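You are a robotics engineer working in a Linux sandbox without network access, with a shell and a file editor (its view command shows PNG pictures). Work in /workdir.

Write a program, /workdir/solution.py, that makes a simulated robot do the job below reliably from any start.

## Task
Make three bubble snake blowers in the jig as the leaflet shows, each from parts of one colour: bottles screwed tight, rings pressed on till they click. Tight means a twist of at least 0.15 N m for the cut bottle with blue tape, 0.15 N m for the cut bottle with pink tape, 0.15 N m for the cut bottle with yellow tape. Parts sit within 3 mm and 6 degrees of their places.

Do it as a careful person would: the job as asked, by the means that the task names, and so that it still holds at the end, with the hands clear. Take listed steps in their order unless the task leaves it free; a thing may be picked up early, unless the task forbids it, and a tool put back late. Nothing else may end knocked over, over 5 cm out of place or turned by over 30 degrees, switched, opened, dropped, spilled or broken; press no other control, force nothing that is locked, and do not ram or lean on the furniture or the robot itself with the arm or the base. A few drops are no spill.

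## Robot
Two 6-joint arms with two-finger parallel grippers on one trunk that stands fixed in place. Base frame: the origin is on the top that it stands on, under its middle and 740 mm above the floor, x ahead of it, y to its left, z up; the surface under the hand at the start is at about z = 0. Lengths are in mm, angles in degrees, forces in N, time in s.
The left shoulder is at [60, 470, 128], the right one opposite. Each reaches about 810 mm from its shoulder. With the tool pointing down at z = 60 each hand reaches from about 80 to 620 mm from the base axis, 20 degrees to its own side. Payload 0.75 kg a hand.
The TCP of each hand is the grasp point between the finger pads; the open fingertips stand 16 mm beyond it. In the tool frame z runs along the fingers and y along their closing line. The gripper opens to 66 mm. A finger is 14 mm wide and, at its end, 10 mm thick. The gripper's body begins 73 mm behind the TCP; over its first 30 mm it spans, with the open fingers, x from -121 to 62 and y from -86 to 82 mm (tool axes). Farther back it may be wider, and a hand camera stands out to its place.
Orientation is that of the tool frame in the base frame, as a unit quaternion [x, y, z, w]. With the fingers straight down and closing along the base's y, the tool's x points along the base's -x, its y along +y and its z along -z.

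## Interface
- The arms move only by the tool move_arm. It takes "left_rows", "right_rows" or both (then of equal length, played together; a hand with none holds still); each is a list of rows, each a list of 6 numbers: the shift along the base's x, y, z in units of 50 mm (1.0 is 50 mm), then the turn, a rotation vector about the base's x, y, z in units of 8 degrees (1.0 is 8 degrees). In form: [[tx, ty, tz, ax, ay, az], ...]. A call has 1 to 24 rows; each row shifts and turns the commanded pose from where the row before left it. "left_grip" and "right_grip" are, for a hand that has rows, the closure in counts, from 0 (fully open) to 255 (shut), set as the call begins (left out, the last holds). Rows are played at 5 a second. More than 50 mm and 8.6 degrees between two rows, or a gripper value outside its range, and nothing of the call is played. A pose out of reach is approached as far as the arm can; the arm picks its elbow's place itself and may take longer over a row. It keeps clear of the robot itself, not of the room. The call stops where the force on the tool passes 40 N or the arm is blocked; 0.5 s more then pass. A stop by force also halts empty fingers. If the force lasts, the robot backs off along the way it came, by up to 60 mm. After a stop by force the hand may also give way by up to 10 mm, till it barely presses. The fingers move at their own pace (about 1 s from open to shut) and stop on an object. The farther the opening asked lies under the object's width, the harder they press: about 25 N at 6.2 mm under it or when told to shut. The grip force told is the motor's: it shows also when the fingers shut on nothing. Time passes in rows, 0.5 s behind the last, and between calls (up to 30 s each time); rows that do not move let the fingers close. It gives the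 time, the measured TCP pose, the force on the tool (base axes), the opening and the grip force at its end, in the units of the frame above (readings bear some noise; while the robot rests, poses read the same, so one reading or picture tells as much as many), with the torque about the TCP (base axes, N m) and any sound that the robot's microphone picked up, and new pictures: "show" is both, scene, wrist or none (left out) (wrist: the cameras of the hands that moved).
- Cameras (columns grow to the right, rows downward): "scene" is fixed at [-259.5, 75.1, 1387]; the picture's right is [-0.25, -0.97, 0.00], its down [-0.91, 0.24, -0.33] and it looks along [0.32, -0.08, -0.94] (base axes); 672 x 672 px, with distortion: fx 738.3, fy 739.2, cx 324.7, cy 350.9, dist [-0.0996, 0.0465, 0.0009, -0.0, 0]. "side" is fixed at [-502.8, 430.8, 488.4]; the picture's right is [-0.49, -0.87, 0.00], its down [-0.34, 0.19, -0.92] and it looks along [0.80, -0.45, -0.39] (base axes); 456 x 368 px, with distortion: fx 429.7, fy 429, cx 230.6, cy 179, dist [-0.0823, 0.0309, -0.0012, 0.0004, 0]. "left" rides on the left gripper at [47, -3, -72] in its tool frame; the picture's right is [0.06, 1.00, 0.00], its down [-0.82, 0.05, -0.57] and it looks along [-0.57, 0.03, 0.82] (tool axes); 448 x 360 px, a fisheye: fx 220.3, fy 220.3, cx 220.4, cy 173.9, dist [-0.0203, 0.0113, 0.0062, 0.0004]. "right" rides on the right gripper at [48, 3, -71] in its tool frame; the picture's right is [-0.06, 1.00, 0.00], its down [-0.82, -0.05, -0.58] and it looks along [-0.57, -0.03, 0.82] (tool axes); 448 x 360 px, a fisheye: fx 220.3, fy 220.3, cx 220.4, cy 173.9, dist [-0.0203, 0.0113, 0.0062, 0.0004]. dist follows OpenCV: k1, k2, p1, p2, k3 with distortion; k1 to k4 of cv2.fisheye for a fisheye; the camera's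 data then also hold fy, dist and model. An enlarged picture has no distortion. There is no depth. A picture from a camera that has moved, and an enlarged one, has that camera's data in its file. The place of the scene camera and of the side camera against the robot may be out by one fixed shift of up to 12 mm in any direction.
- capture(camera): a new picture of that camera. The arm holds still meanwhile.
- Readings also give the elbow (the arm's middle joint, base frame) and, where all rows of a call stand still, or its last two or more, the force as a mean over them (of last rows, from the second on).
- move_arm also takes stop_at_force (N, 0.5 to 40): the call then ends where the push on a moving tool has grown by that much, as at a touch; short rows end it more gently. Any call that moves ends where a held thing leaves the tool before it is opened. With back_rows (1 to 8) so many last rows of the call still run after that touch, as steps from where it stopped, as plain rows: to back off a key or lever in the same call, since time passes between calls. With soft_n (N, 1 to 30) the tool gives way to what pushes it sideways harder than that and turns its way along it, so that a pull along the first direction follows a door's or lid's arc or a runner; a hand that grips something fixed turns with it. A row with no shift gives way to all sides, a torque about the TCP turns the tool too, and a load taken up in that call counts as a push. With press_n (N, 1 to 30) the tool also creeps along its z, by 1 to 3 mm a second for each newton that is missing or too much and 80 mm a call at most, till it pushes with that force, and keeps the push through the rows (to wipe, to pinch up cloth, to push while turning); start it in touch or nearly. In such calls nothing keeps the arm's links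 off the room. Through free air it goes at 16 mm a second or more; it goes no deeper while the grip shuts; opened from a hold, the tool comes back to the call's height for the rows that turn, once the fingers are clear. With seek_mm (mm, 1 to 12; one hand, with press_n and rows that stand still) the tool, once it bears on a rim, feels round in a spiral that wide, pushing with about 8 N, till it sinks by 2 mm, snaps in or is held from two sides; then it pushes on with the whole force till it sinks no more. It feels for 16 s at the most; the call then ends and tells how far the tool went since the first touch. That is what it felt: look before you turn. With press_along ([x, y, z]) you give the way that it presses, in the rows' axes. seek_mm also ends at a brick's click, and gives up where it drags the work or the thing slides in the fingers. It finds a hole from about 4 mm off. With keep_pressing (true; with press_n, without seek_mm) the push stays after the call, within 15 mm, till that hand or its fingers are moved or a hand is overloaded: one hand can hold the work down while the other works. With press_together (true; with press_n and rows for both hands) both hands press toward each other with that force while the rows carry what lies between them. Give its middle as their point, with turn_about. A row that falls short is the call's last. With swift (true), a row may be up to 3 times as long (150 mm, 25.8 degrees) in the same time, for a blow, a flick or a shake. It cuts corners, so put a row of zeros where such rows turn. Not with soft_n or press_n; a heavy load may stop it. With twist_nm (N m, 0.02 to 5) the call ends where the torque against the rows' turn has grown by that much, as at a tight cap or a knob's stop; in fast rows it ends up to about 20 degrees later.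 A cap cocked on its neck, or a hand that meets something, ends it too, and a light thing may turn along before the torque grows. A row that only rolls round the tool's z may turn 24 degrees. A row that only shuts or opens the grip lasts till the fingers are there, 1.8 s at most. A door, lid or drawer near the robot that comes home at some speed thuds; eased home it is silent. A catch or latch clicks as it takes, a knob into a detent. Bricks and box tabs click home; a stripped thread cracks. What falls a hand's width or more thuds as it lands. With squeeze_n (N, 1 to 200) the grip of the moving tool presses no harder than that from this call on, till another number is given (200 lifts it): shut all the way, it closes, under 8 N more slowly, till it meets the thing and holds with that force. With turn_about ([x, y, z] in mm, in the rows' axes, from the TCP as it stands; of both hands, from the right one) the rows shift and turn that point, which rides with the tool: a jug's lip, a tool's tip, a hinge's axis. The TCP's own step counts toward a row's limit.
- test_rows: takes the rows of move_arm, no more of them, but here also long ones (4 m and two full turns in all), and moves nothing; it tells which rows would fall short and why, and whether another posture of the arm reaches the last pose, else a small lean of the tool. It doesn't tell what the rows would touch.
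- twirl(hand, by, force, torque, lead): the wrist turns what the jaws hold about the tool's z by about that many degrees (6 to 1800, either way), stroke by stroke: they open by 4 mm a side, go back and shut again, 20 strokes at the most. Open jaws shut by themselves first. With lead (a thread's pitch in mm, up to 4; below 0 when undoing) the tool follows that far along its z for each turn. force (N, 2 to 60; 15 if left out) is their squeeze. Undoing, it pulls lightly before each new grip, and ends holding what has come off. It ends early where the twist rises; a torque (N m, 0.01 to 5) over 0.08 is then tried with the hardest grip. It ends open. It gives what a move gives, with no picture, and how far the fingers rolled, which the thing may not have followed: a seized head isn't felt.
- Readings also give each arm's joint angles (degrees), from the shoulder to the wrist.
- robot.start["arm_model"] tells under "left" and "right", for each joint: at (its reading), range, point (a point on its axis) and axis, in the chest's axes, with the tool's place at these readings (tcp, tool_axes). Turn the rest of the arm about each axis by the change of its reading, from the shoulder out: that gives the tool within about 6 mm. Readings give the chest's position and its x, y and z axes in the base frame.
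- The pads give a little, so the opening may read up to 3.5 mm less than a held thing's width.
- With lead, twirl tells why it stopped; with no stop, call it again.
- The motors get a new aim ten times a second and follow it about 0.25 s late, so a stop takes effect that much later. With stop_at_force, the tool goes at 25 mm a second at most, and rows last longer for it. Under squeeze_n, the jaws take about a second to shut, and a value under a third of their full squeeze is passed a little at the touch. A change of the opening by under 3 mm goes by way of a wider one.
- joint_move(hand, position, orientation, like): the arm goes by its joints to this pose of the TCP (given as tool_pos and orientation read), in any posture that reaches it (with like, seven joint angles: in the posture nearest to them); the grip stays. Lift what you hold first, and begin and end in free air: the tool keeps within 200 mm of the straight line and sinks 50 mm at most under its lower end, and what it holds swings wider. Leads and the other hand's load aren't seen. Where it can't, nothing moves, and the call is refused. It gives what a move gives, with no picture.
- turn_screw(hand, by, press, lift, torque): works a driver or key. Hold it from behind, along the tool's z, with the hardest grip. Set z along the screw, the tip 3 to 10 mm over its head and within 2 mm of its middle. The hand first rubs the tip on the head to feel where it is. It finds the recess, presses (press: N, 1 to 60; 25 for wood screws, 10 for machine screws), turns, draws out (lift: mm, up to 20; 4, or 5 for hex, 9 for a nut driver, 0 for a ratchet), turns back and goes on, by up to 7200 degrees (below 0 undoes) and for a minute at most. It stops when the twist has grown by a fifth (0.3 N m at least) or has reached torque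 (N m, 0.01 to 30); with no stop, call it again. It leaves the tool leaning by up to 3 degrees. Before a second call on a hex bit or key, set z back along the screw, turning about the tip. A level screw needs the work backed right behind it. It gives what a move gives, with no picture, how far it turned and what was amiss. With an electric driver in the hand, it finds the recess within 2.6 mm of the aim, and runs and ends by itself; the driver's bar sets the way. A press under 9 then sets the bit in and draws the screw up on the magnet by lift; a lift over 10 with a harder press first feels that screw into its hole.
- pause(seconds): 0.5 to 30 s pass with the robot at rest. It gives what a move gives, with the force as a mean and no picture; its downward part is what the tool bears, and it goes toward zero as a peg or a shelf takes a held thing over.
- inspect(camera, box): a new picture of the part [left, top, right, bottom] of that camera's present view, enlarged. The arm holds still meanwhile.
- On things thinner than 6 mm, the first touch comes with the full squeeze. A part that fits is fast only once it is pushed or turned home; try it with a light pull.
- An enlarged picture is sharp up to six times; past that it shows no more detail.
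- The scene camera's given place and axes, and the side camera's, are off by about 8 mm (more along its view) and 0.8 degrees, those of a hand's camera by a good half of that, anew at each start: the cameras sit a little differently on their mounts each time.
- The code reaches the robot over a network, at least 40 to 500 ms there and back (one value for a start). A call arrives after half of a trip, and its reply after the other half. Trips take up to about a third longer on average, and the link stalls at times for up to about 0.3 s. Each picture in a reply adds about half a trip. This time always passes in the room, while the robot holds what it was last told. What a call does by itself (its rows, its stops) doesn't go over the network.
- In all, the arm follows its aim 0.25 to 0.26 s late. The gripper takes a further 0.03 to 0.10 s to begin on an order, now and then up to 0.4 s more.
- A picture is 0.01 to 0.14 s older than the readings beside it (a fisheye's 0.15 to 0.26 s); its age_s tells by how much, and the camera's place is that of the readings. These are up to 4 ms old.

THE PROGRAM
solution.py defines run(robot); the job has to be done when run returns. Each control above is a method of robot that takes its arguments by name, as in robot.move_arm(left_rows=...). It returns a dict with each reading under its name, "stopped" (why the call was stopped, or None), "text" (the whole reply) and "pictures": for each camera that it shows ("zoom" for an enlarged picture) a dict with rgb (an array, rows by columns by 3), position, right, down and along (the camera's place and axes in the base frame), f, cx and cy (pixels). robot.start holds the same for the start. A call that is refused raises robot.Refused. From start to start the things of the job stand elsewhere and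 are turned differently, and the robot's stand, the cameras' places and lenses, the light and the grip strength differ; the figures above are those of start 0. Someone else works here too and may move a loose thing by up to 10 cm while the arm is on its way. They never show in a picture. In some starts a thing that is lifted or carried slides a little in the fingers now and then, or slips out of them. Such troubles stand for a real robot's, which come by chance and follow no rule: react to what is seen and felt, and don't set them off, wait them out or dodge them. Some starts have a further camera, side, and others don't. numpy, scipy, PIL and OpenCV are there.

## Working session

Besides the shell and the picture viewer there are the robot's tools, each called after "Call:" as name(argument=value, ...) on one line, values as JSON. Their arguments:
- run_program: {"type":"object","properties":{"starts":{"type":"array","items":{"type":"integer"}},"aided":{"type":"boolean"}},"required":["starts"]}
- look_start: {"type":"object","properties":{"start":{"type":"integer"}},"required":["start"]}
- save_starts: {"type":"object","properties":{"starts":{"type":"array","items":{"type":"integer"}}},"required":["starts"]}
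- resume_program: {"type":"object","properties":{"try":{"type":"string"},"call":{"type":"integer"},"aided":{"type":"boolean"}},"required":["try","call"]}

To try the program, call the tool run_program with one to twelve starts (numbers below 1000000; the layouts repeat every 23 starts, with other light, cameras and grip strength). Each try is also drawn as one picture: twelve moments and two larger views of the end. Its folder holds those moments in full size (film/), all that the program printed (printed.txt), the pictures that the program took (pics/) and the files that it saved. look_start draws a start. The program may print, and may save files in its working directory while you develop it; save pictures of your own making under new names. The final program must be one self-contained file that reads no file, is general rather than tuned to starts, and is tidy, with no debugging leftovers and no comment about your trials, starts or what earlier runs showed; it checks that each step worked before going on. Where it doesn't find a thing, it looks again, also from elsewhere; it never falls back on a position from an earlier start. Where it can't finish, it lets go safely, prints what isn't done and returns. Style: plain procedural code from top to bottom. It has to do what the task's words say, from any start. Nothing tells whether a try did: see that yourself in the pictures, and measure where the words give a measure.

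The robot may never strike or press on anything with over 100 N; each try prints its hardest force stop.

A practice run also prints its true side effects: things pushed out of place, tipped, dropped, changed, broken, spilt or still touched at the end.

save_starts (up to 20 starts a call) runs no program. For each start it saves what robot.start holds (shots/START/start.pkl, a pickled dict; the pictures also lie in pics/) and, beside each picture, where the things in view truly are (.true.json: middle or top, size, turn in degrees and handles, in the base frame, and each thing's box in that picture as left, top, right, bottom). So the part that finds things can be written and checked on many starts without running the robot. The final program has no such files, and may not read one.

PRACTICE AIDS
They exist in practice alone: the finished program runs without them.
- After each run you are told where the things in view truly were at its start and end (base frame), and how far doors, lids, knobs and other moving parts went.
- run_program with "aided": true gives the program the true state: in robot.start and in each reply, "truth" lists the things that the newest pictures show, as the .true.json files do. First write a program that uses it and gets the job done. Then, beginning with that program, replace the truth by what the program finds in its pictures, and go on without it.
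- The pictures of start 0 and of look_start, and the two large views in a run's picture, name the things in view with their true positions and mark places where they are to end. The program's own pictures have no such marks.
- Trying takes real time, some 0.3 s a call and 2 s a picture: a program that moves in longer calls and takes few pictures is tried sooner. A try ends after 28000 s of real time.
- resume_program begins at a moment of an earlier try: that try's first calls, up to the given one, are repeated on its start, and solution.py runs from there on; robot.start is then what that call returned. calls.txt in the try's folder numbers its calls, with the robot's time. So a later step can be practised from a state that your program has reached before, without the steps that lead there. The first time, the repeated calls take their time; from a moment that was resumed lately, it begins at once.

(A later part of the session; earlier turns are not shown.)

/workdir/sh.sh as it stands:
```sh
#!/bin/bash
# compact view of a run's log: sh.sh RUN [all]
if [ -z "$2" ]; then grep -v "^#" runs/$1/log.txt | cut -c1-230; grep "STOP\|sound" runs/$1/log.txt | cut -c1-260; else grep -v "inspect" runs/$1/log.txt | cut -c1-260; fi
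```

```bash
cd /workdir && ./sh.sh 020_start0 | cut -c1-170 | head -70; grep set_fing runs/020_start0/log.txt | cut -c40-;  grep "roll  left" runs/020_start0/log.txt | sed 's/.*F\[/F[/' | cut -c1-50 | paste - - - 
```

```text
   roll -85 tq [-0.31, -0.24, 0.05] at [306.9, 4.1, 152.7]  [([305.0, 5.0, 35.0], -92.0, 1), ([306.0, 5.0, 108.0], -23.0, 1)]
   roll -150 tq [0.33, 0.04, 0.02] at [306.7, 5.1, 147.4]  [([305.0, 5.0, 35.0], -93.0, 1), ([306.0, 7.0, 108.0], -87.0, 1)]
   roll 149 tq [0.17, 0.02, -0.02] at [305.3, 5.9, 139.6]  [([305.0, 5.0, 35.0], -93.0, 0), ([305.0, 5.0, 108.0], -87.0, 0)]
   roll 74 tq [-0.14, -0.13, 0.03] at [306.5, 3.9, 135.6]  [([305.0, 5.0, 35.0], -92.0, 0), ([305.0, 5.0, 107.0], -160.0, 0)]
   roll -0 tq [0.34, 0.08, 0.06] at [308.5, 5.7, 134.0]  [([305.0, 5.0, 36.0], -92.0, 3), ([307.0, 8.0, 107.0], 128.0, 4)]
   roll -75 tq [-0.47, -0.48, 0.04] at [309.3, 5.4, 132.9]  [([305.0, 5.0, 37.0], -92.0, 5), ([310.0, 8.0, 107.0], 55.0, 5)]
   roll -150 tq [-0.23, -0.12, 0.05] at [306.7, 5.3, 129.9]  [([305.0, 5.0, 36.0], -93.0, 3), ([309.0, 5.0, 106.0], -20.0, 3)]
   roll 149 tq [0.09, 0.0, 0.03] at [305.2, 5.7, 120.7]  [([305.0, 5.0, 35.0], -92.0, 0), ([305.0, 5.0, 105.0], -20.0, 0)]
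   roll 75 tq [-0.3, -0.37, 0.07] at [307.9, 4.0, 116.4]  [([305.0, 5.0, 36.0], -92.0, 2), ([307.0, 5.0, 105.0], -93.0, 2)]
   roll -0 tq [0.2, -0.22, 0.02] at [307.3, 5.4, 115.6]  [([305.0, 5.0, 36.0], -92.0, 3), ([307.0, 8.0, 105.0], -168.0, 3)]
   roll -75 tq [-0.15, -0.42, 0.04] at [310.6, 6.1, 115.6]  [([305.0, 5.0, 37.0], -92.0, 6), ([312.0, 8.0, 105.0], 117.0, 6)]
   roll -150 tq [-0.04, -0.16, 0.1] at [304.8, 4.6, 111.3]  [([305.0, 5.0, 35.0], -93.0, 2), ([307.0, 5.0, 103.0], 43.0, 2)]
   roll 149 tq [-0.11, -0.12, 0.02] at [304.1, 5.4, 104.2]  [([305.0, 5.0, 35.0], -92.0, 0), ([305.0, 5.0, 103.0], 44.0, 0)]
   roll 77 tq [-0.28, -0.23, 0.38] at [321.6, 10.5, 97.3]  [([305.0, 5.0, 36.0], -94.0, 2), ([303.0, 4.0, 103.0], 31.0, 2)]
CHECKPOINT near call 112
   roll 71 tq [-0.12, -0.02, 0.34] at [322.0, 10.4, 97.1]  [([305.0, 5.0, 36.0], -94.0, 2), ([302.0, 5.0, 103.0], 31.0, 2)]
   roll 66 tq [-0.35, -0.04, 0.29] at [321.9, 9.8, 96.7]  [([305.0, 5.0, 36.0], -93.0, 4), ([300.0, 7.0, 104.0], 32.0, 4)]
   roll 62 tq [-0.02, 0.06, 0.36] at [322.4, 9.3, 96.5]  [([305.0, 5.0, 36.0], -93.0, 5), ([300.0, 7.0, 104.0], 31.0, 5)]
   roll 56 tq [-0.11, 0.05, 0.24] at [321.7, 9.9, 96.2]  [([305.0, 5.0, 37.0], -91.0, 7), ([297.0, 10.0, 104.0], 34.0, 7)]
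   roll 51 tq [0.05, 0.25, 0.32] at [322.6, 8.7, 96.4]  [([305.0, 5.0, 38.0], -91.0, 8), ([297.0, 11.0, 105.0], 34.0, 8)]
   roll 47 tq [-0.04, 0.62, 0.34] at [322.7, 8.1, 96.3]  [([304.0, 5.0, 38.0], -91.0, 9), ([296.0, 13.0, 105.0], 35.0, 9)]
   roll 42 tq [-0.08, 0.44, 0.44] at [323.8, 7.5, 96.9]  [([304.0, 6.0, 38.0], -91.0, 10), ([296.0, 14.0, 105.0], 34.0, 10)]
   roll 38 tq [0.41, 0.81, 0.51] at [324.8, 6.7, 97.2]  [([304.0, 6.0, 39.0], -91.0, 11), ([296.0, 15.0, 105.0], 34.0, 11)]
ze_n=200 left_grip=15  | [306.7   5.1 147.6] F[ 0.7 -0.2  0.3] Tq[0.03, 0.05, 0.01] w62.4 g0  
ze_n=10 left_grip=255  | [308.2   8.3 139.9] F[-0.1  4.4 -0.3] Tq[0.06, 0.05, 0.0] w45.7 g9  
ze_n=200 left_grip=15  | [306.7   5.3 130. ] F[ 2.8 -3.2  1.4] Tq[0.14, 0.09, -0.04] w61.9 g0  
ze_n=10 left_grip=255  | [308.3   8.3 119.1] F[-2.9  5.1  0. ] Tq[-0.16, -0.1, -0.01] w46.1 g7  
eze_n=200 left_grip=15  | [304.8   4.6 111.3] F[ 0.2  0.3 -0.3] Tq[0.09, 0.07, 0.01] w62.2 g0  
eze_n=10 left_grip=255  | [308.4   7.8 104.2] F[1.2 0.2 0.9] Tq[0.1, -0.07, -0.03] w48.0 g9  
F[-1.1  1.7  3.2] Tq[-0.31, -0.24, 0.05] w45.2 g7 	F[ 5.4 -8.7 12.8] Tq[0.33, 0.04, 0.02] w45.2 g8  	F[ 1.1 -3.6  1.6] Tq[0.17, 0.02, -0.02] w62.4 g0  
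F[-0.8  1.1  9.8] Tq[-0.14, -0.13, 0.03] w45.4 g9 	F[  6.1 -10.6  14.2] Tq[0.34, 0.08, 0.06] w44.9 g1	F[-1.7  4.3  1.2] Tq[-0.47, -0.48, 0.04] w44.9 g10
F[-3.2  5.6  3.6] Tq[-0.23, -0.12, 0.05] w44.5 g9 	F[ 3.  -5.9  3.5] Tq[0.09, 0.0, 0.03] w61.9 g0  	F[-1.4  2.8  8.2] Tq[-0.3, -0.37, 0.07] w45.7 g10 
F[ 3.9 -6.2  9.8] Tq[0.2, -0.22, 0.02] w45.3 g9  	F[-0.4  3.6  4.6] Tq[-0.15, -0.42, 0.04] w45.8 g10	F[-0.4  1.3  7.8] Tq[-0.04, -0.16, 0.1] w45.9 g11 
F[-1.   2.4 -0.2] Tq[-0.11, -0.12, 0.02] w62.2 g0 	F[2.2 2.9 5.5] Tq[-0.28, -0.23, 0.38] w42.8 g9  	F[ 4.1 -0.3  7. ] Tq[-0.12, -0.02, 0.34] w42.9 g8 
F[ 3.9 -0.4  7.3] Tq[-0.35, -0.04, 0.29] w41.1 g10	F[ 8.4 -8.  10.6] Tq[-0.02, 0.06, 0.36] w40.9 g9  	F[ 6.3 -4.9  8.2] Tq[-0.11, 0.05, 0.24] w39.3 g9  
F[ 7.4 -6.1  9.3] Tq[0.05, 0.25, 0.32] w37.9 g8  	F[ 7.6 -7.4  8.6] Tq[-0.04, 0.62, 0.34] w35.2 g9  	F[ 6.  -3.9  6.1] Tq[-0.08, 0.44, 0.44] w33.5 g9  
F[ 14.3 -15.9  12.3] Tq[0.41, 0.81, 0.51] w32.2 g9		
```

```bash
cd /workdir && wc -l src/*.py dev/*.py && cat build.py
```

```text
   188 src/a_geometry.py
   162 src/b_shapes.py
   175 src/c_vision.py
   153 src/d_map.py
    48 src/e_find.py
    72 src/e_furniture.py
   262 src/f_motion.py
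   113 src/g_plan.py
    49 src/h_survey.py
   169 src/i_skills.py
    55 dev/base.py
    25 dev/cal1.py
    40 dev/cal2.py
    27 dev/cal3.py
    19 dev/crop.py
    13 dev/crop2.py
    76 dev/det.py
    23 dev/exp.py
    68 dev/harness.py
    15 dev/lag.py
    17 dev/lag2.py
    19 dev/ortho.py
     8 dev/ov.py
     9 dev/plot.py
    31 dev/rib.py
    68 dev/shapefit.py
    23 dev/shapefit2.py
    31 dev/shapefit3.py
  1389 dev/sol.py
    29 dev/t1.py
    20 dev/t2.py
    19 dev/t3.py
    16 dev/trunk.py
   156 dev/vis.py
    22 dev/x1.py
    18 dev/x2.py
    17 dev/x3.py
    20 dev/x4.py
    17 dev/x5.py
  3681 total
import glob,sys
def source(): return ''.join(open(f).read() for f in sorted(glob.glob('/workdir/src/*.py')))
if __name__=='__main__':
    s=source().rstrip()+'\n'
    open('/workdir/dev/sol.py','w').write(s)
    if len(sys.argv)>1: open('/workdir/solution.py','w').write(s+''.join('\n\n'+open(f).read() for f in sys.argv[1:] if f!='final'))
```

```bash
cd /workdir && cat src/a_geometry.py src/b_shapes.py src/c_vision.py
```

```text
"""Assemble three bubble snake blowers in the jig.

The hand cameras survey the table, which also calibrates the arms. Every part is then
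looked at closely, picked up, measured in the hand, put in its place and checked.
Lengths are in mm and angles in degrees. Poses are 4 x 4 matrices in the base frame; the
origin of a part lies on its axis at its lower end, as it sits in the finished blower.
"""
import itertools

import cv2
import numpy as np
from numpy.linalg import inv, norm
from scipy.optimize import least_squares
from scipy.sparse.csgraph import dijkstra
from scipy.spatial import ConvexHull, cKDTree
from scipy.spatial.transform import Rotation

# ---------------------------------------------------------------- poses and arms

SIDE = {'left': 1, 'right': -1}
UP = np.array([0., 0., 1.])
DOWN = np.diag([-1., 1., -1.])
SHOULDER = np.array([60., 470., 128.])
UPPER_ARM = np.array([60., 0., 300.])
FOREARM, HAND = 300., 200.


def unit(v):
    v = np.asarray(v, float)
    return v / (norm(v, axis=-1, keepdims=True) + 1e-12)


def rot(vector):
    return cv2.Rodrigues(np.radians(np.asarray(vector, float)))[0]


def rotvec(R):
    return Rotation.from_matrix(R).as_rotvec(degrees=True)


def pose(R=np.eye(3), p=(0, 0, 0)):
    T = np.eye(4)
    T[:3, :3], T[:3, 3] = R, p
    return T


def shift(x=0., y=0., z=0.):
    return pose(p=(x, y, z))


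def spin(angle):
    return pose(rot([0, 0, angle]))


def apply(T, points):
    return np.asarray(points, float) @ T[:3, :3].T + T[:3, 3]


def nudge(T, step, pivot):
    """T shifted by step[:3] and turned by step[3:] about the point pivot."""
    R = rot(step[3:])
    return pose(R @ T[:3, :3], R @ (T[:3, 3] - pivot) + pivot + step[:3])


def bearing(v):
    return np.degrees(np.arctan2(v[1], v[0]))


def lean(T):
    """The angle between a pose's z and the vertical."""
    return np.degrees(np.arccos(np.clip(T[2, 2], -1, 1)))


def levelled(T):
    return shift(*T[:3, 3]) @ spin(bearing(T[:3, 0]))


def pointing(p, heading=0., tilt=0.):
    """A tool pose at p: fingers down, then raised by tilt toward the heading."""
    return pose(rot([0, 0, heading]) @ rot([0, -tilt, 0]) @ DOWN, p)


def links(hand, q):
    """The poses of the upper arm, the forearm and the tool at joint angles q."""
    s = SIDE[hand]
    upper = pose(rot([0, 0, -s * q[0]]) @ rot([0, q[1], 0]), SHOULDER * [1, s, 1])
    fore = upper @ pose(rot([0, q[2], 0]), UPPER_ARM)
    wrist = rot([0, 0, -s * q[3]]) @ rot([0, q[4], 0]) @ rot([0, 0, -s * q[5]])
    return upper, fore, fore @ pose(wrist, wrist[:, 2] * HAND + UP * FOREARM)


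def forward(hand, q):
    return links(hand, q)[2]


def inverse(hand, T):
    """Joint angles for the tool pose T, or None where it is out of reach."""
    s, upper = SIDE[hand], norm(UPPER_ARM)
    w = T[:3, 3] - T[:3, 2] * HAND - SHOULDER * [1, s, 1]
    cos = (w @ w - upper ** 2 - FOREARM ** 2) / (2 * upper * FOREARM)
    if abs(cos) > 1:
        return None
    bend = np.arccos(cos)
    slope = np.arctan2(norm(w[:2]), w[2]) - np.arctan2(FOREARM * np.sin(bend), upper + FOREARM * cos)
    crook = np.arctan2(UPPER_ARM[0], UPPER_ARM[2])
    M = (rot([0, 0, bearing(w)]) @ rot([0, np.degrees(slope + bend), 0])).T @ T[:3, :3]
    return np.degrees([-s * np.arctan2(w[1], w[0]), slope - crook, bend + crook,
                       -s * np.arctan2(M[1, 2], M[0, 2]), np.arccos(np.clip(M[2, 2], -1, 1)),
                       -s * np.arctan2(M[2, 1], -M[2, 0])])


def read_pose(reply, hand):
    R = Rotation.from_quat(reply[hand + '_orientation']).as_matrix()
    return pose(R, reply[hand + '_tool_pos'])


def read_joints(reply, hand):
    q = inverse(hand, read_pose(reply, hand))
    return np.delete(reply[hand + '_joint angles'], 2) if q is None else q


# ---------------------------------------------------------------- cameras

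def view_of(picture):
    """A picture with its camera's pose as given (T) and nothing masked out (blind)."""
    axes = np.array([picture['right'], picture['down'], picture['along']], float).T
    T = pose(Rotation.from_matrix(axes).as_matrix(), picture['position'])
    return dict(picture, T=T, fy=picture.get('fy', picture['f']), cache={},
                blind=np.zeros(picture['rgb'].shape[:2], np.float32))


def fisheye(view, angle):
    return angle * np.polyval(np.r_[view['dist'][3::-1], 1], angle ** 2)


def project(view, points):
    X = (np.asarray(points, float) - view['T'][:3, 3]) @ view['T'][:3, :3]
    x, y, z = X[..., 0], X[..., 1], X[..., 2]
    if view.get('model') == 'fisheye':
        r = np.hypot(x, y) + 1e-9
        gain = fisheye(view, np.arctan2(r, z)) / r
    else:
        gain = 1 / np.maximum(z, 1.)
        if view.get('dist') is not None:
            gain = gain * np.polyval([view['dist'][1], view['dist'][0], 1], (x * x + y * y) * gain ** 2)
    return np.stack([view['f'] * gain * x + view['cx'], view['fy'] * gain * y + view['cy']], -1)


def rays(view, pixels):
    xy = (np.asarray(pixels, float) - [view['cx'], view['cy']]) / [view['f'], view['fy']]
    r = norm(xy, axis=-1, keepdims=True) + 1e-9
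    angle = np.arctan(r)
    if view.get('dist') is not None:
        angles = np.linspace(0, 1.5 if view['model'] == 'fisheye' else .9, 200)
        fan = apply(view['T'], 100 * np.c_[np.sin(angles), 0 * angles, np.cos(angles)])
        angle = np.interp(r, (project(view, fan)[:, 0] - view['cx']) / view['f'], angles)
    return np.concatenate([xy / r * np.sin(angle), np.cos(angle)], -1) @ view['T'][:3, :3].T


def eye_of(view):
    return view['T'][:3, 3]


def scale_at(view, point):
    """Pixels per mm."""
    return view['f'] / norm(point - eye_of(view))


def at_height(view, pixel, z):
    ray = rays(view, pixel)
    return eye_of(view) + ray * (z - eye_of(view)[2]) / min(ray[2], -1e-3)


def mesh(*axes):
    return np.stack(np.meshgrid(*axes), -1).astype(float)


def sample(image, pixels, outside=0.):
    pixels = np.asarray(pixels, np.float32)
    flat = pixels.reshape(len(pixels), -1, 2)
    values = cv2.remap(image, flat, None, cv2.INTER_LINEAR, borderValue=(outside,) * 3)
    return values.reshape(pixels.shape[:-1] + image.shape[2:])


def shown(view, pixels):
    return sample(view['blind'], pixels, 1.) < .3


# ---------------------------------------------------------------- shapes: lists of convex solids

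def circle(radius, z, count, x=0.):
    a = (np.arange(count) + .5) * 2 * np.pi / count
    return np.c_[x + radius * np.cos(a), radius * np.sin(a), np.full(count, float(z))]


def oblong(x0, x1, y0, y1, z):
    return [[x0, y0, z], [x1, y0, z], [x1, y1, z], [x0, y1, z]]


def prism(low, high, colour):
    """The solid between two polygons."""
    low, high = np.array(low, float), np.array(high, float)
    planes = np.unique(ConvexHull(np.vstack([low, high])).equations.round(6), axis=0)
    return dict(low=low, high=high, planes=planes, colour=colour, z=(low[0, 2], high[0, 2]))


def hexagon(z0, z1, apothem, colour, bore=0., x=0.):
    radius = apothem / np.cos(np.pi / 6)
    solid = prism(circle(radius, z0, 6, x), circle(radius, z1, 6, x), colour)
    if bore:
        solid['hole'] = hexagon(z0, z1, bore, colour, x=x)
    return solid


def tube(z0, z1, radius, colour, top=None, bore=0., x=0.):
    """A round solid along z; top is its upper radius where that differs."""
    low, high = circle(radius, z0, 24, x), circle(top or radius, z1, 24, x)
    solid = prism(low, high, colour) if top else dict(low=low, high=high, colour=colour, z=(z0, z1))
    solid.update(radii=(radius, top or radius), axis=np.array([x, 0., 0.]))
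    if bore:
        solid['hole'] = tube(z0, z1, bore, colour, x=x)
    return solid


def shape_of(kind, colour):
    """What can be seen of a part: of a clear bottle, only its tape and its collar."""
    if kind == 'mouthpiece':
        return [tube(0, 1.4, 11.2, colour), tube(1.4, 5.9, 11.2, colour, top=8.6), tube(5.9, 20, 8.6, colour),
                hexagon(20, 29.7, 19, colour), tube(29.7, 43.8, 17.7, colour, bore=14.4)]
    if kind == 'valve':
        return [tube(0, 1.5, 13, colour), tube(1.5, 23.5, 7.45, colour), tube(23.5, 25.6, 7.45, colour, top=5)]
    if kind == 'bottle':
        return [dict(tube(58.8, 79.3, 24.1, colour, bore=23.7), clear=True), tube(17.5, 19.5, 14.5, 'collar', bore=12)]
    if kind == 'hood':
        return [tube(0, 22, 27.5, colour, top=26.2)]
    return [tube(0, 11, 29.5, 'glossy ' + colour, bore=27), tube(11, 13.8, 29.5, 'glossy ' + colour, bore=22)]


def finger_shape(width, whole=False):
    """The fingers in the tool frame: their tips, or all that the hand camera sees of them."""
    levels = [(16, 5.2, 0, .1), (-22, 13.4, 1, 14.4)] + [(-53, 28, 2, 27), (-73, 28, 2, 30)] * whole
    shape = []
    for s in (1, -1):
        cuts = [oblong(3.3 - x, 3.3 + x, s * (width / 2 + inner), s * (width / 2 + outer), z)
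                for z, x, inner, outer in levels]
        shape += [prism(low, high, 'black') for low, high in zip(cuts[1:], cuts)]
    return shape


def board(length, width, height):
    return prism(*(oblong(-length / 2, length / 2, -width / 2, width / 2, z) for z in (0, height)), 'wood')


RIBS = [tube(z, z, 23.4, 'rib') for z in np.arange(52.5, 110, 7.6)] + [tube(116, 116, 23.85, 'rib')]  # a bottle's pale lines
SOCKETS = {'blue': 105., 'pink': 0., 'yellow': -105.}  # along the jig's x, which points to the left
JIG = [board(310, 83.6, 12)] + [hexagon(z0, z1, 25.1, 'white', bore, x) for x in SOCKETS.values()
                                for z0, z1, bore in ((12, 32.6, 12.8), (32.6, 41.2, 19.85))]
PEG_BOARD = [board(250, 70, 14)] + [tube(14, 34, 8, 'wood', x=x) for x in (-85, 0, 85)]
LEAFLET = [prism(oblong(0, 190, -210, 210, 4), oblong(125.5, 128, -210, 210, 273), 'paper')]


def middle_of(shape):
    """The middle of a shape and half its greatest extent."""
    corners = np.vstack([solid[end] for solid in shape for end in ('low', 'high')])
    return (corners.min(0) + corners.max(0)) / 2, np.ptp(corners, axis=0).max() / 2


def crossing(solid, origin, D, grow):
    """Where the rays origin + t * D enter and leave a solid."""
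    if 'planes' in solid:
        normals, offsets = solid['planes'][:, :3], solid['planes'][:, 3]
        along = D @ normals.T + 1e-12
        t = (grow - offsets - normals @ origin) / along
        return np.where(along < 0, t, -np.inf).max(1), np.where(along > 0, t, np.inf).min(1)
    o = origin - solid['axis']
    a = D[:, 0] ** 2 + D[:, 1] ** 2 + 1e-9
    b = D[:, :2] @ o[:2] / a
    square = b * b - (o[:2] @ o[:2] - (solid['radii'][0] + grow) ** 2) / a
    half = np.where(square > 0, np.sqrt(np.abs(square)), -1e6)
    ends = (np.add(solid['z'], [-grow, grow]) - o[2])[:, None] / (D[:, 2] + 1e-12)
    return np.maximum(-b - half, ends.min(0)), np.minimum(-b + half, ends.max(0))


def first_hit(shape, eye, points, grow=0.):
    """Where the rays from eye through points (t = 1) first meet a shape, and on which solid."""
    hits = []
    for solid in shape:
        enter, leave = crossing(solid, eye, points - eye, grow)
        if 'hole' in solid:
            a, b = crossing(solid['hole'], eye, points - eye, abs(grow) + .01)
            enter = np.where((a <= enter) & (enter < b), b, enter)
        hits.append(np.where((enter < leave) & (leave > 0), enter, np.inf))
    t = np.min(hits, axis=0)
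    return t, np.where(np.isinf(t), -1, np.argmin(hits, axis=0))


def along_lines(A, B, step):
    """Points on the lines from A to B, and the direction at each."""
    counts = (norm(B - A, axis=1) / step).astype(int)
    i = np.repeat(np.arange(len(A)), counts)
    t = (np.arange(len(i)) - np.repeat(np.cumsum(counts) - counts, counts) + 1) / (counts[i] + 1)
    return A[i] + t[:, None] * (B - A)[i], unit(B - A)[i]


def edges_of(solid, eye, step):
    """Points and directions along a solid's edges, and along its outline as seen from eye."""
    edges = []
    for part in [solid] + ([solid['hole']] if 'hole' in solid else []):
        if 'radii' in part:
            for radius, z in zip(part['radii'], part['z']):
                points = circle(radius, z, int(2 * np.pi * radius / step) + 4)
                edges.append((points + part['axis'], unit(np.cross(UP, points))))
        else:
            edges += [along_lines(part[end], np.roll(part[end], 1, 0), step) for end in ('low', 'high')]
    if 'radii' not in solid:
        return edges + [along_lines(solid['low'], solid['high'], step)]
    (r0, r1), (z0, z1), e = solid['radii'], solid['z'], eye - solid['axis']
    cos = (r0 + (r1 - r0) * (e[2] - z0) / (z1 - z0)) / (norm(e[:2]) + 1e-9)
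    if abs(cos) < 1:
        a = np.arctan2(e[1], e[0]) + np.array([-1, 1]) * np.arccos(cos)
        out = np.c_[np.cos(a), np.sin(a), 0 * a]
        edges.append(along_lines(solid['axis'] + out * r0 + UP * z0, solid['axis'] + out * r1 + UP * z1, step))
    return edges


def visible_edges(shape, eye, step):
    """Edge points, their normals, the colour on either side, and which side is a top face."""
    ribs = [circle(solid['radii'][0], solid['z'][0], 70) for solid in shape if solid['colour'] == 'rib']
    if ribs:
        P = np.vstack(ribs)
        lines = P, unit(np.cross(np.cross(UP, P), P - eye)), np.full((len(P), 2), 'rib'), np.zeros(len(P))
        return tuple(map(np.concatenate, zip(lines, visible_edges(shape[:-len(ribs)], eye, step))))
    P, D = map(np.vstack, zip(*(edge for solid in shape for edge in edges_of(solid, eye, step))))
    keep = (first_hit(shape, eye, P, -.3)[0] - 1) * norm(P - eye, axis=1) > -2.5
    P, D = P[keep], D[keep]
    N = unit(np.cross(D, P - eye))
    names = np.array([solid['colour'] for solid in shape] + [''])
    tops = np.array([solid['z'][1] for solid in shape] + [np.inf])
    depth, colours, top = [], [], []
    for beside in (P + .6 * N, P - .6 * N):
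        t, index = first_hit(shape, eye, beside)
        t = np.minimum(t, 9)
        depth.append((t - 1) * norm(P - eye, axis=1))
        colours.append(names[index])
        top.append((np.abs(eye[2] + t * (beside[:, 2] - eye[2]) - tops[index]) < .02) & (np.abs(depth[-1]) < 4))
    seam = (colours[0] == colours[1]) & (top[0] == top[1]) & (np.abs(D[:, 2]) < .5) & (np.abs(depth[0] - depth[1]) < 3)
    keep = (np.maximum(*depth) > -1.5) & ~seam & ((colours[0] != '') | (colours[1] != ''))
    return P[keep], N[keep], np.stack(colours, 1)[keep], (1. * top[0] - top[1])[keep]


# ---------------------------------------------------------------- seeing

# hue, its tolerance and the least strength of a patch of that colour
COLOURS = {'blue': (200, 14, .25), 'pink': (-29, 24, .2), 'yellow': (49, 11, .22),
           'orange': (16, 9, .35), 'wood': (33, 11, .15)}


def blurred(view, sigma):
    if sigma not in view['cache']:
        view['cache'][sigma] = cv2.GaussianBlur(view['rgb'].astype(np.float32), (0, 0), sigma)
    return view['cache'][sigma]


def standing_out(image, size):
    """How much brighter each pixel is than its surroundings, for features under size pixels wide."""
    return cv2.morphologyEx(image, cv2.MORPH_TOPHAT, np.ones((int(size) | 1,) * 2))


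def likeness(view, colour):
    """How strongly each pixel has the colour; for a glossy colour, glare counts too."""
    if colour not in view['cache']:
        h, s, v = cv2.split(cv2.cvtColor(blurred(view, .6) / 255, cv2.COLOR_RGB2HSV))
        if colour == 'black':
            like = 2 * np.clip(.45 - v, 0, 1)
        elif colour == 'collar':
            like = 1.5 * standing_out(v * (1 - s), view['f'] / 25) / (v * (1 - s) + .2)
        elif colour.startswith('glossy'):
            glare = np.clip((v - .72) / .15, 0, 1) * np.clip(standing_out(v, view['f'] / 10) / .15, 0, 1)
            hue = COLOURS[colour.split()[1]][0]
            tinted = np.exp(-(np.minimum(np.abs((h - hue + 180) % 360 - 180), 1500 * s) / 35) ** 4)
            like = np.maximum(likeness(view, colour.split()[1]), .45 * glare * tinted)
        else:
            hue, tolerance, _ = COLOURS[colour]
            like = s * v / (v + .06) * np.exp(-(((h - hue + 180) % 360 - 180) / tolerance) ** 4 / 2)
        view['cache'][colour] = like.astype(np.float32)
    return view['cache'][colour]


def silhouette(view, shape, T, corner, size, step=1):
    """A shape drawn into a window of the view; what shows through a clear wall counts half."""
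    def filled(points):
        pixels = np.clip((project(view, apply(T, points)) - corner) / step, -3000, 3000)
        polygon = cv2.convexHull(np.round(pixels * 16).astype(np.int32))
        return cv2.fillConvexPoly(np.zeros(size[::-1], np.uint8), polygon, 1, shift=4)

    height = (eye_of(view) - T[:3, 3]) @ T[:3, 2]
    image = np.zeros(size[::-1], np.float32)
    for solid in shape:
        body = filled(np.vstack([solid['low'], solid['high']])).astype(np.float32)
        if 'hole' in solid and not solid['z'][0] < height < solid['z'][1]:
            ends = filled(solid['hole']['low']), filled(solid['hole']['high'])
            body *= 1 - ends[0] * ends[1]
            if solid.get('clear'):
                body *= 1 - .5 * ends[int(height > solid['z'][0])]
        image = np.maximum(image, body)
    return image


def mask_out(view, shape, T, margin=2):
    """Mark the pixels that a shape covers as blind."""
    height, width = view['blind'].shape
    eye = apply(inv(T), eye_of(view))
    D = rays(view, mesh(np.arange(1, width + 2, 3), np.arange(1, height + 2, 3))) @ T[:3, :3]
    hit = np.isfinite(first_hit(shape, eye, eye + 100 * D.reshape(-1, 3), margin / 2)[0])
    mask = cv2.resize(hit.reshape(D.shape[:2]).astype(np.float32), None, fx=3, fy=3)
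    view['blind'] = np.maximum(view['blind'], mask[:height, :width])


def overlap(view, shape, T, slide=0):
    """How well a shape's colour fills its silhouette, from 0 to 1, at the best of the picture shifts
    up to slide pixels. Also gives that shift and the share of the silhouette that is in sight."""
    colour = shape[0]['colour']
    shape = [solid for solid in shape if solid['colour'] == colour]
    middle, extent = middle_of(shape)
    middle = apply(T, middle)
    centre = np.round(project(view, middle))
    radius = np.abs(project(view, middle + 1.4 * extent * np.vstack([np.eye(3), -np.eye(3)])) - centre).max() + 4
    if radius > 600 or (middle - eye_of(view)) @ view['T'][:3, 2] < 20:
        return 0., np.zeros(2), 0.
    step = 1 + int(radius) // 40
    half, slide = int(radius / step), int(slide / step)
    drawn = silhouette(view, shape, T, centre - half * step, (2 * half + 1, 2 * half + 1), step)
    near = cv2.dilate(np.ceil(drawn), np.ones((7, 7)))
    offsets = np.arange(-half - slide, half + slide + 1) * step
    pixels = centre + mesh(offsets, offsets)
    least = COLOURS[colour.split()[-1]][2]
    seen = shown(view, pixels).astype(np.float32)
    found = np.clip(sample(likeness(view, colour), pixels) / least * .6 - .3, 0, 1).astype(np.float32) * seen
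    both, around, sight = (cv2.matchTemplate(a, b, cv2.TM_CCORR)
                           for a, b in ((found, drawn), (found ** 2, near), (seen, drawn ** 2)))
    total = (drawn ** 2).sum() + 1e-6
    match = both ** 2 / (np.maximum(sight, .6 * total) * (around + .01 * total))
    row, column = np.unravel_index(match.argmax(), match.shape)
    return float(match[row, column]), np.array([column - slide, row - slide]) * step, sight[row, column] / total


def edge_peaks(view, pixels, normals, offsets, colours, top):
    """Strength and place of the picture's edges along each normal, favouring the expected colours."""
    step = offsets[1] - offsets[0]
    line = pixels[:, None] + normals[:, None] * offsets[:, None]
    image = blurred(view, round(float(np.clip(.6 * step, .6, 2)), 1))
    a, b = (sample(image, line + k * normals[:, None] * max(.7, .7 * step)) for k in (1, -1))
    light = (a - b).mean(-1)
    strength = np.sqrt((light ** 2 + 2 * ((a - b - light[..., None]) ** 2).sum(-1)) / ((a + b).mean(-1) / 2 + 20))
    rib = colours[:, 0] == 'rib'
    if rib.any():
        image = blurred(view, round(float(np.clip(.6 * step, 1.4, 2)), 1))
        a, middle, b = (sample(image, line[rib] + k * normals[rib, None] * max(4, 1.2 * step)).min(-1) for k in (1, 0, -1))
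        strength[rib] = np.maximum(middle - (a + b) / 2 - .3 * np.abs(a - b), 0) / np.sqrt(middle + 20)
    before, after = np.roll(strength, 1, 1), np.roll(strength, -1, 1)
    peak = (strength >= before) & (strength > after)
    peak[:, [0, -1]] = False
    places = offsets + step * np.clip((before - after) / (2 * (before + after - 2 * strength) - 1e-9), -.5, .5)
    border = (colours[:, 0] != colours[:, 1]) & ~np.isin(colours, ['', 'white', 'paper']).all(1)
    top = top[:, None]
    gate = np.where(border[:, None], 0, np.where(rib[:, None] | (top * light > 0), 1, np.where(top == 0, .3, .12)))
    for colour in set(colours.ravel()) - {'', 'white', 'paper', 'rib'}:
        a, b = (sample(likeness(view, colour), line + k * normals[:, None] * max(1.8, 1.3 * step)) for k in (1, -1))
        A, B = (colours == colour).T[:, :, None]
        contrast = np.clip((2 * A - 1) * (a - b) / (np.maximum(a, b) + .12) * 1.7, .02, 1)
        gate = np.where(A & B, gate * .6 * np.clip(np.minimum(a, b) / .15, 0, 1), np.maximum(gate, (A ^ B) * contrast))
    return strength ** 2 / (strength ** 2 + 1) * peak * gate, places, border | rib


def edge_terms(view, edges, T, pivot, sigma, hidden):
    """For the edge points in sight: how a step of the pose moves them, and the edges found near them."""
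    X = apply(T, edges[0])
    pixels = project(view, X)
    ok = shown(view, pixels) & ((X - eye_of(view)) @ view['T'][:3, 2] > 10)
    if hidden:
        ok &= ~hidden(view, X)
    if ok.sum() < 12:
        return None
    X, pixels, N = X[ok], pixels[ok], edges[1][ok] @ T[:3, :3].T
    G = np.stack([project(view, X + .05 * axis) - pixels for axis in np.eye(3)], -1) / .05
    tangents = unit(np.einsum('nij,nj->ni', G, np.cross(N, unit(X - eye_of(view)))))
    normals = tangents[:, ::-1] * [1, -1]
    normals *= np.sign(np.einsum('ni,nij,nj->n', normals, G, N))[:, None]
    gradient = np.einsum('ni,nij->nj', normals, G)
    offsets = np.arange(-12, 13) * max(.5, sigma / 4)
    strength, places, border = edge_peaks(view, pixels, normals, offsets, edges[2][ok], edges[3][ok])
    return np.c_[gradient, np.radians(np.cross(X - pivot, gradient))] / sigma, strength, places / sigma, border


def fit(views, shape, prior, spread, reach, hidden=None):
    """Fit a shape's edges to the views, looking up to reach mm away from the prior pose.

    spread: how far the prior may be off (three shifts, three turns), or its covariance.
    Gives the pose and how much of its outline was found, from 0 to 1."""
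    middle, extent = middle_of(shape)
    stiffness = inv(spread if np.ndim(spread) == 2 else np.diag(np.square(spread)))
    scales = [scale_at(view, apply(prior, middle)) for view in views]
    rounds = 2 + max(0, int(np.ceil(np.log(reach * max(scales) / 1.3) / np.log(1.6))))
    T, known, support = prior, {}, 0.
    for level in range(rounds):
        pivot, terms = apply(T, middle), []
        for i, (view, scale) in enumerate(zip(views, scales)):
            eye = apply(inv(T), eye_of(view))
            if i not in known or norm(eye - known[i][0]) > .03 * norm(eye):
                known[i] = eye, visible_edges(shape, eye, np.clip(2.5 / scale, extent / 50, extent / 8))
            terms.append(edge_terms(view, known[i][1], T, pivot, max(.5, reach * scale / 2 / 1.6 ** level), hidden))
        if not any(terms):
            return T, 0.
        J, strength, places, border = map(np.concatenate, zip(*filter(None, terms)))
        off = np.r_[pivot - apply(prior, middle), rotvec(T[:3, :3] @ prior[:3, :3].T)]
        step = np.zeros(6)
        for _ in range(6):
            weights = strength * np.exp(-(places - (J @ step)[:, None]) ** 2 / 4.5)
            total = weights.sum(1)
            A = J.T * total / (total + .25) / 6
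            step = np.linalg.solve(A @ J + stiffness, A @ ((weights * places).sum(1) / (total + 1e-9)) - stiffness @ off)
        T, support = nudge(T, step, pivot), float(np.minimum(total, 1)[border if border.any() else slice(None)].mean())
    return T, support
```

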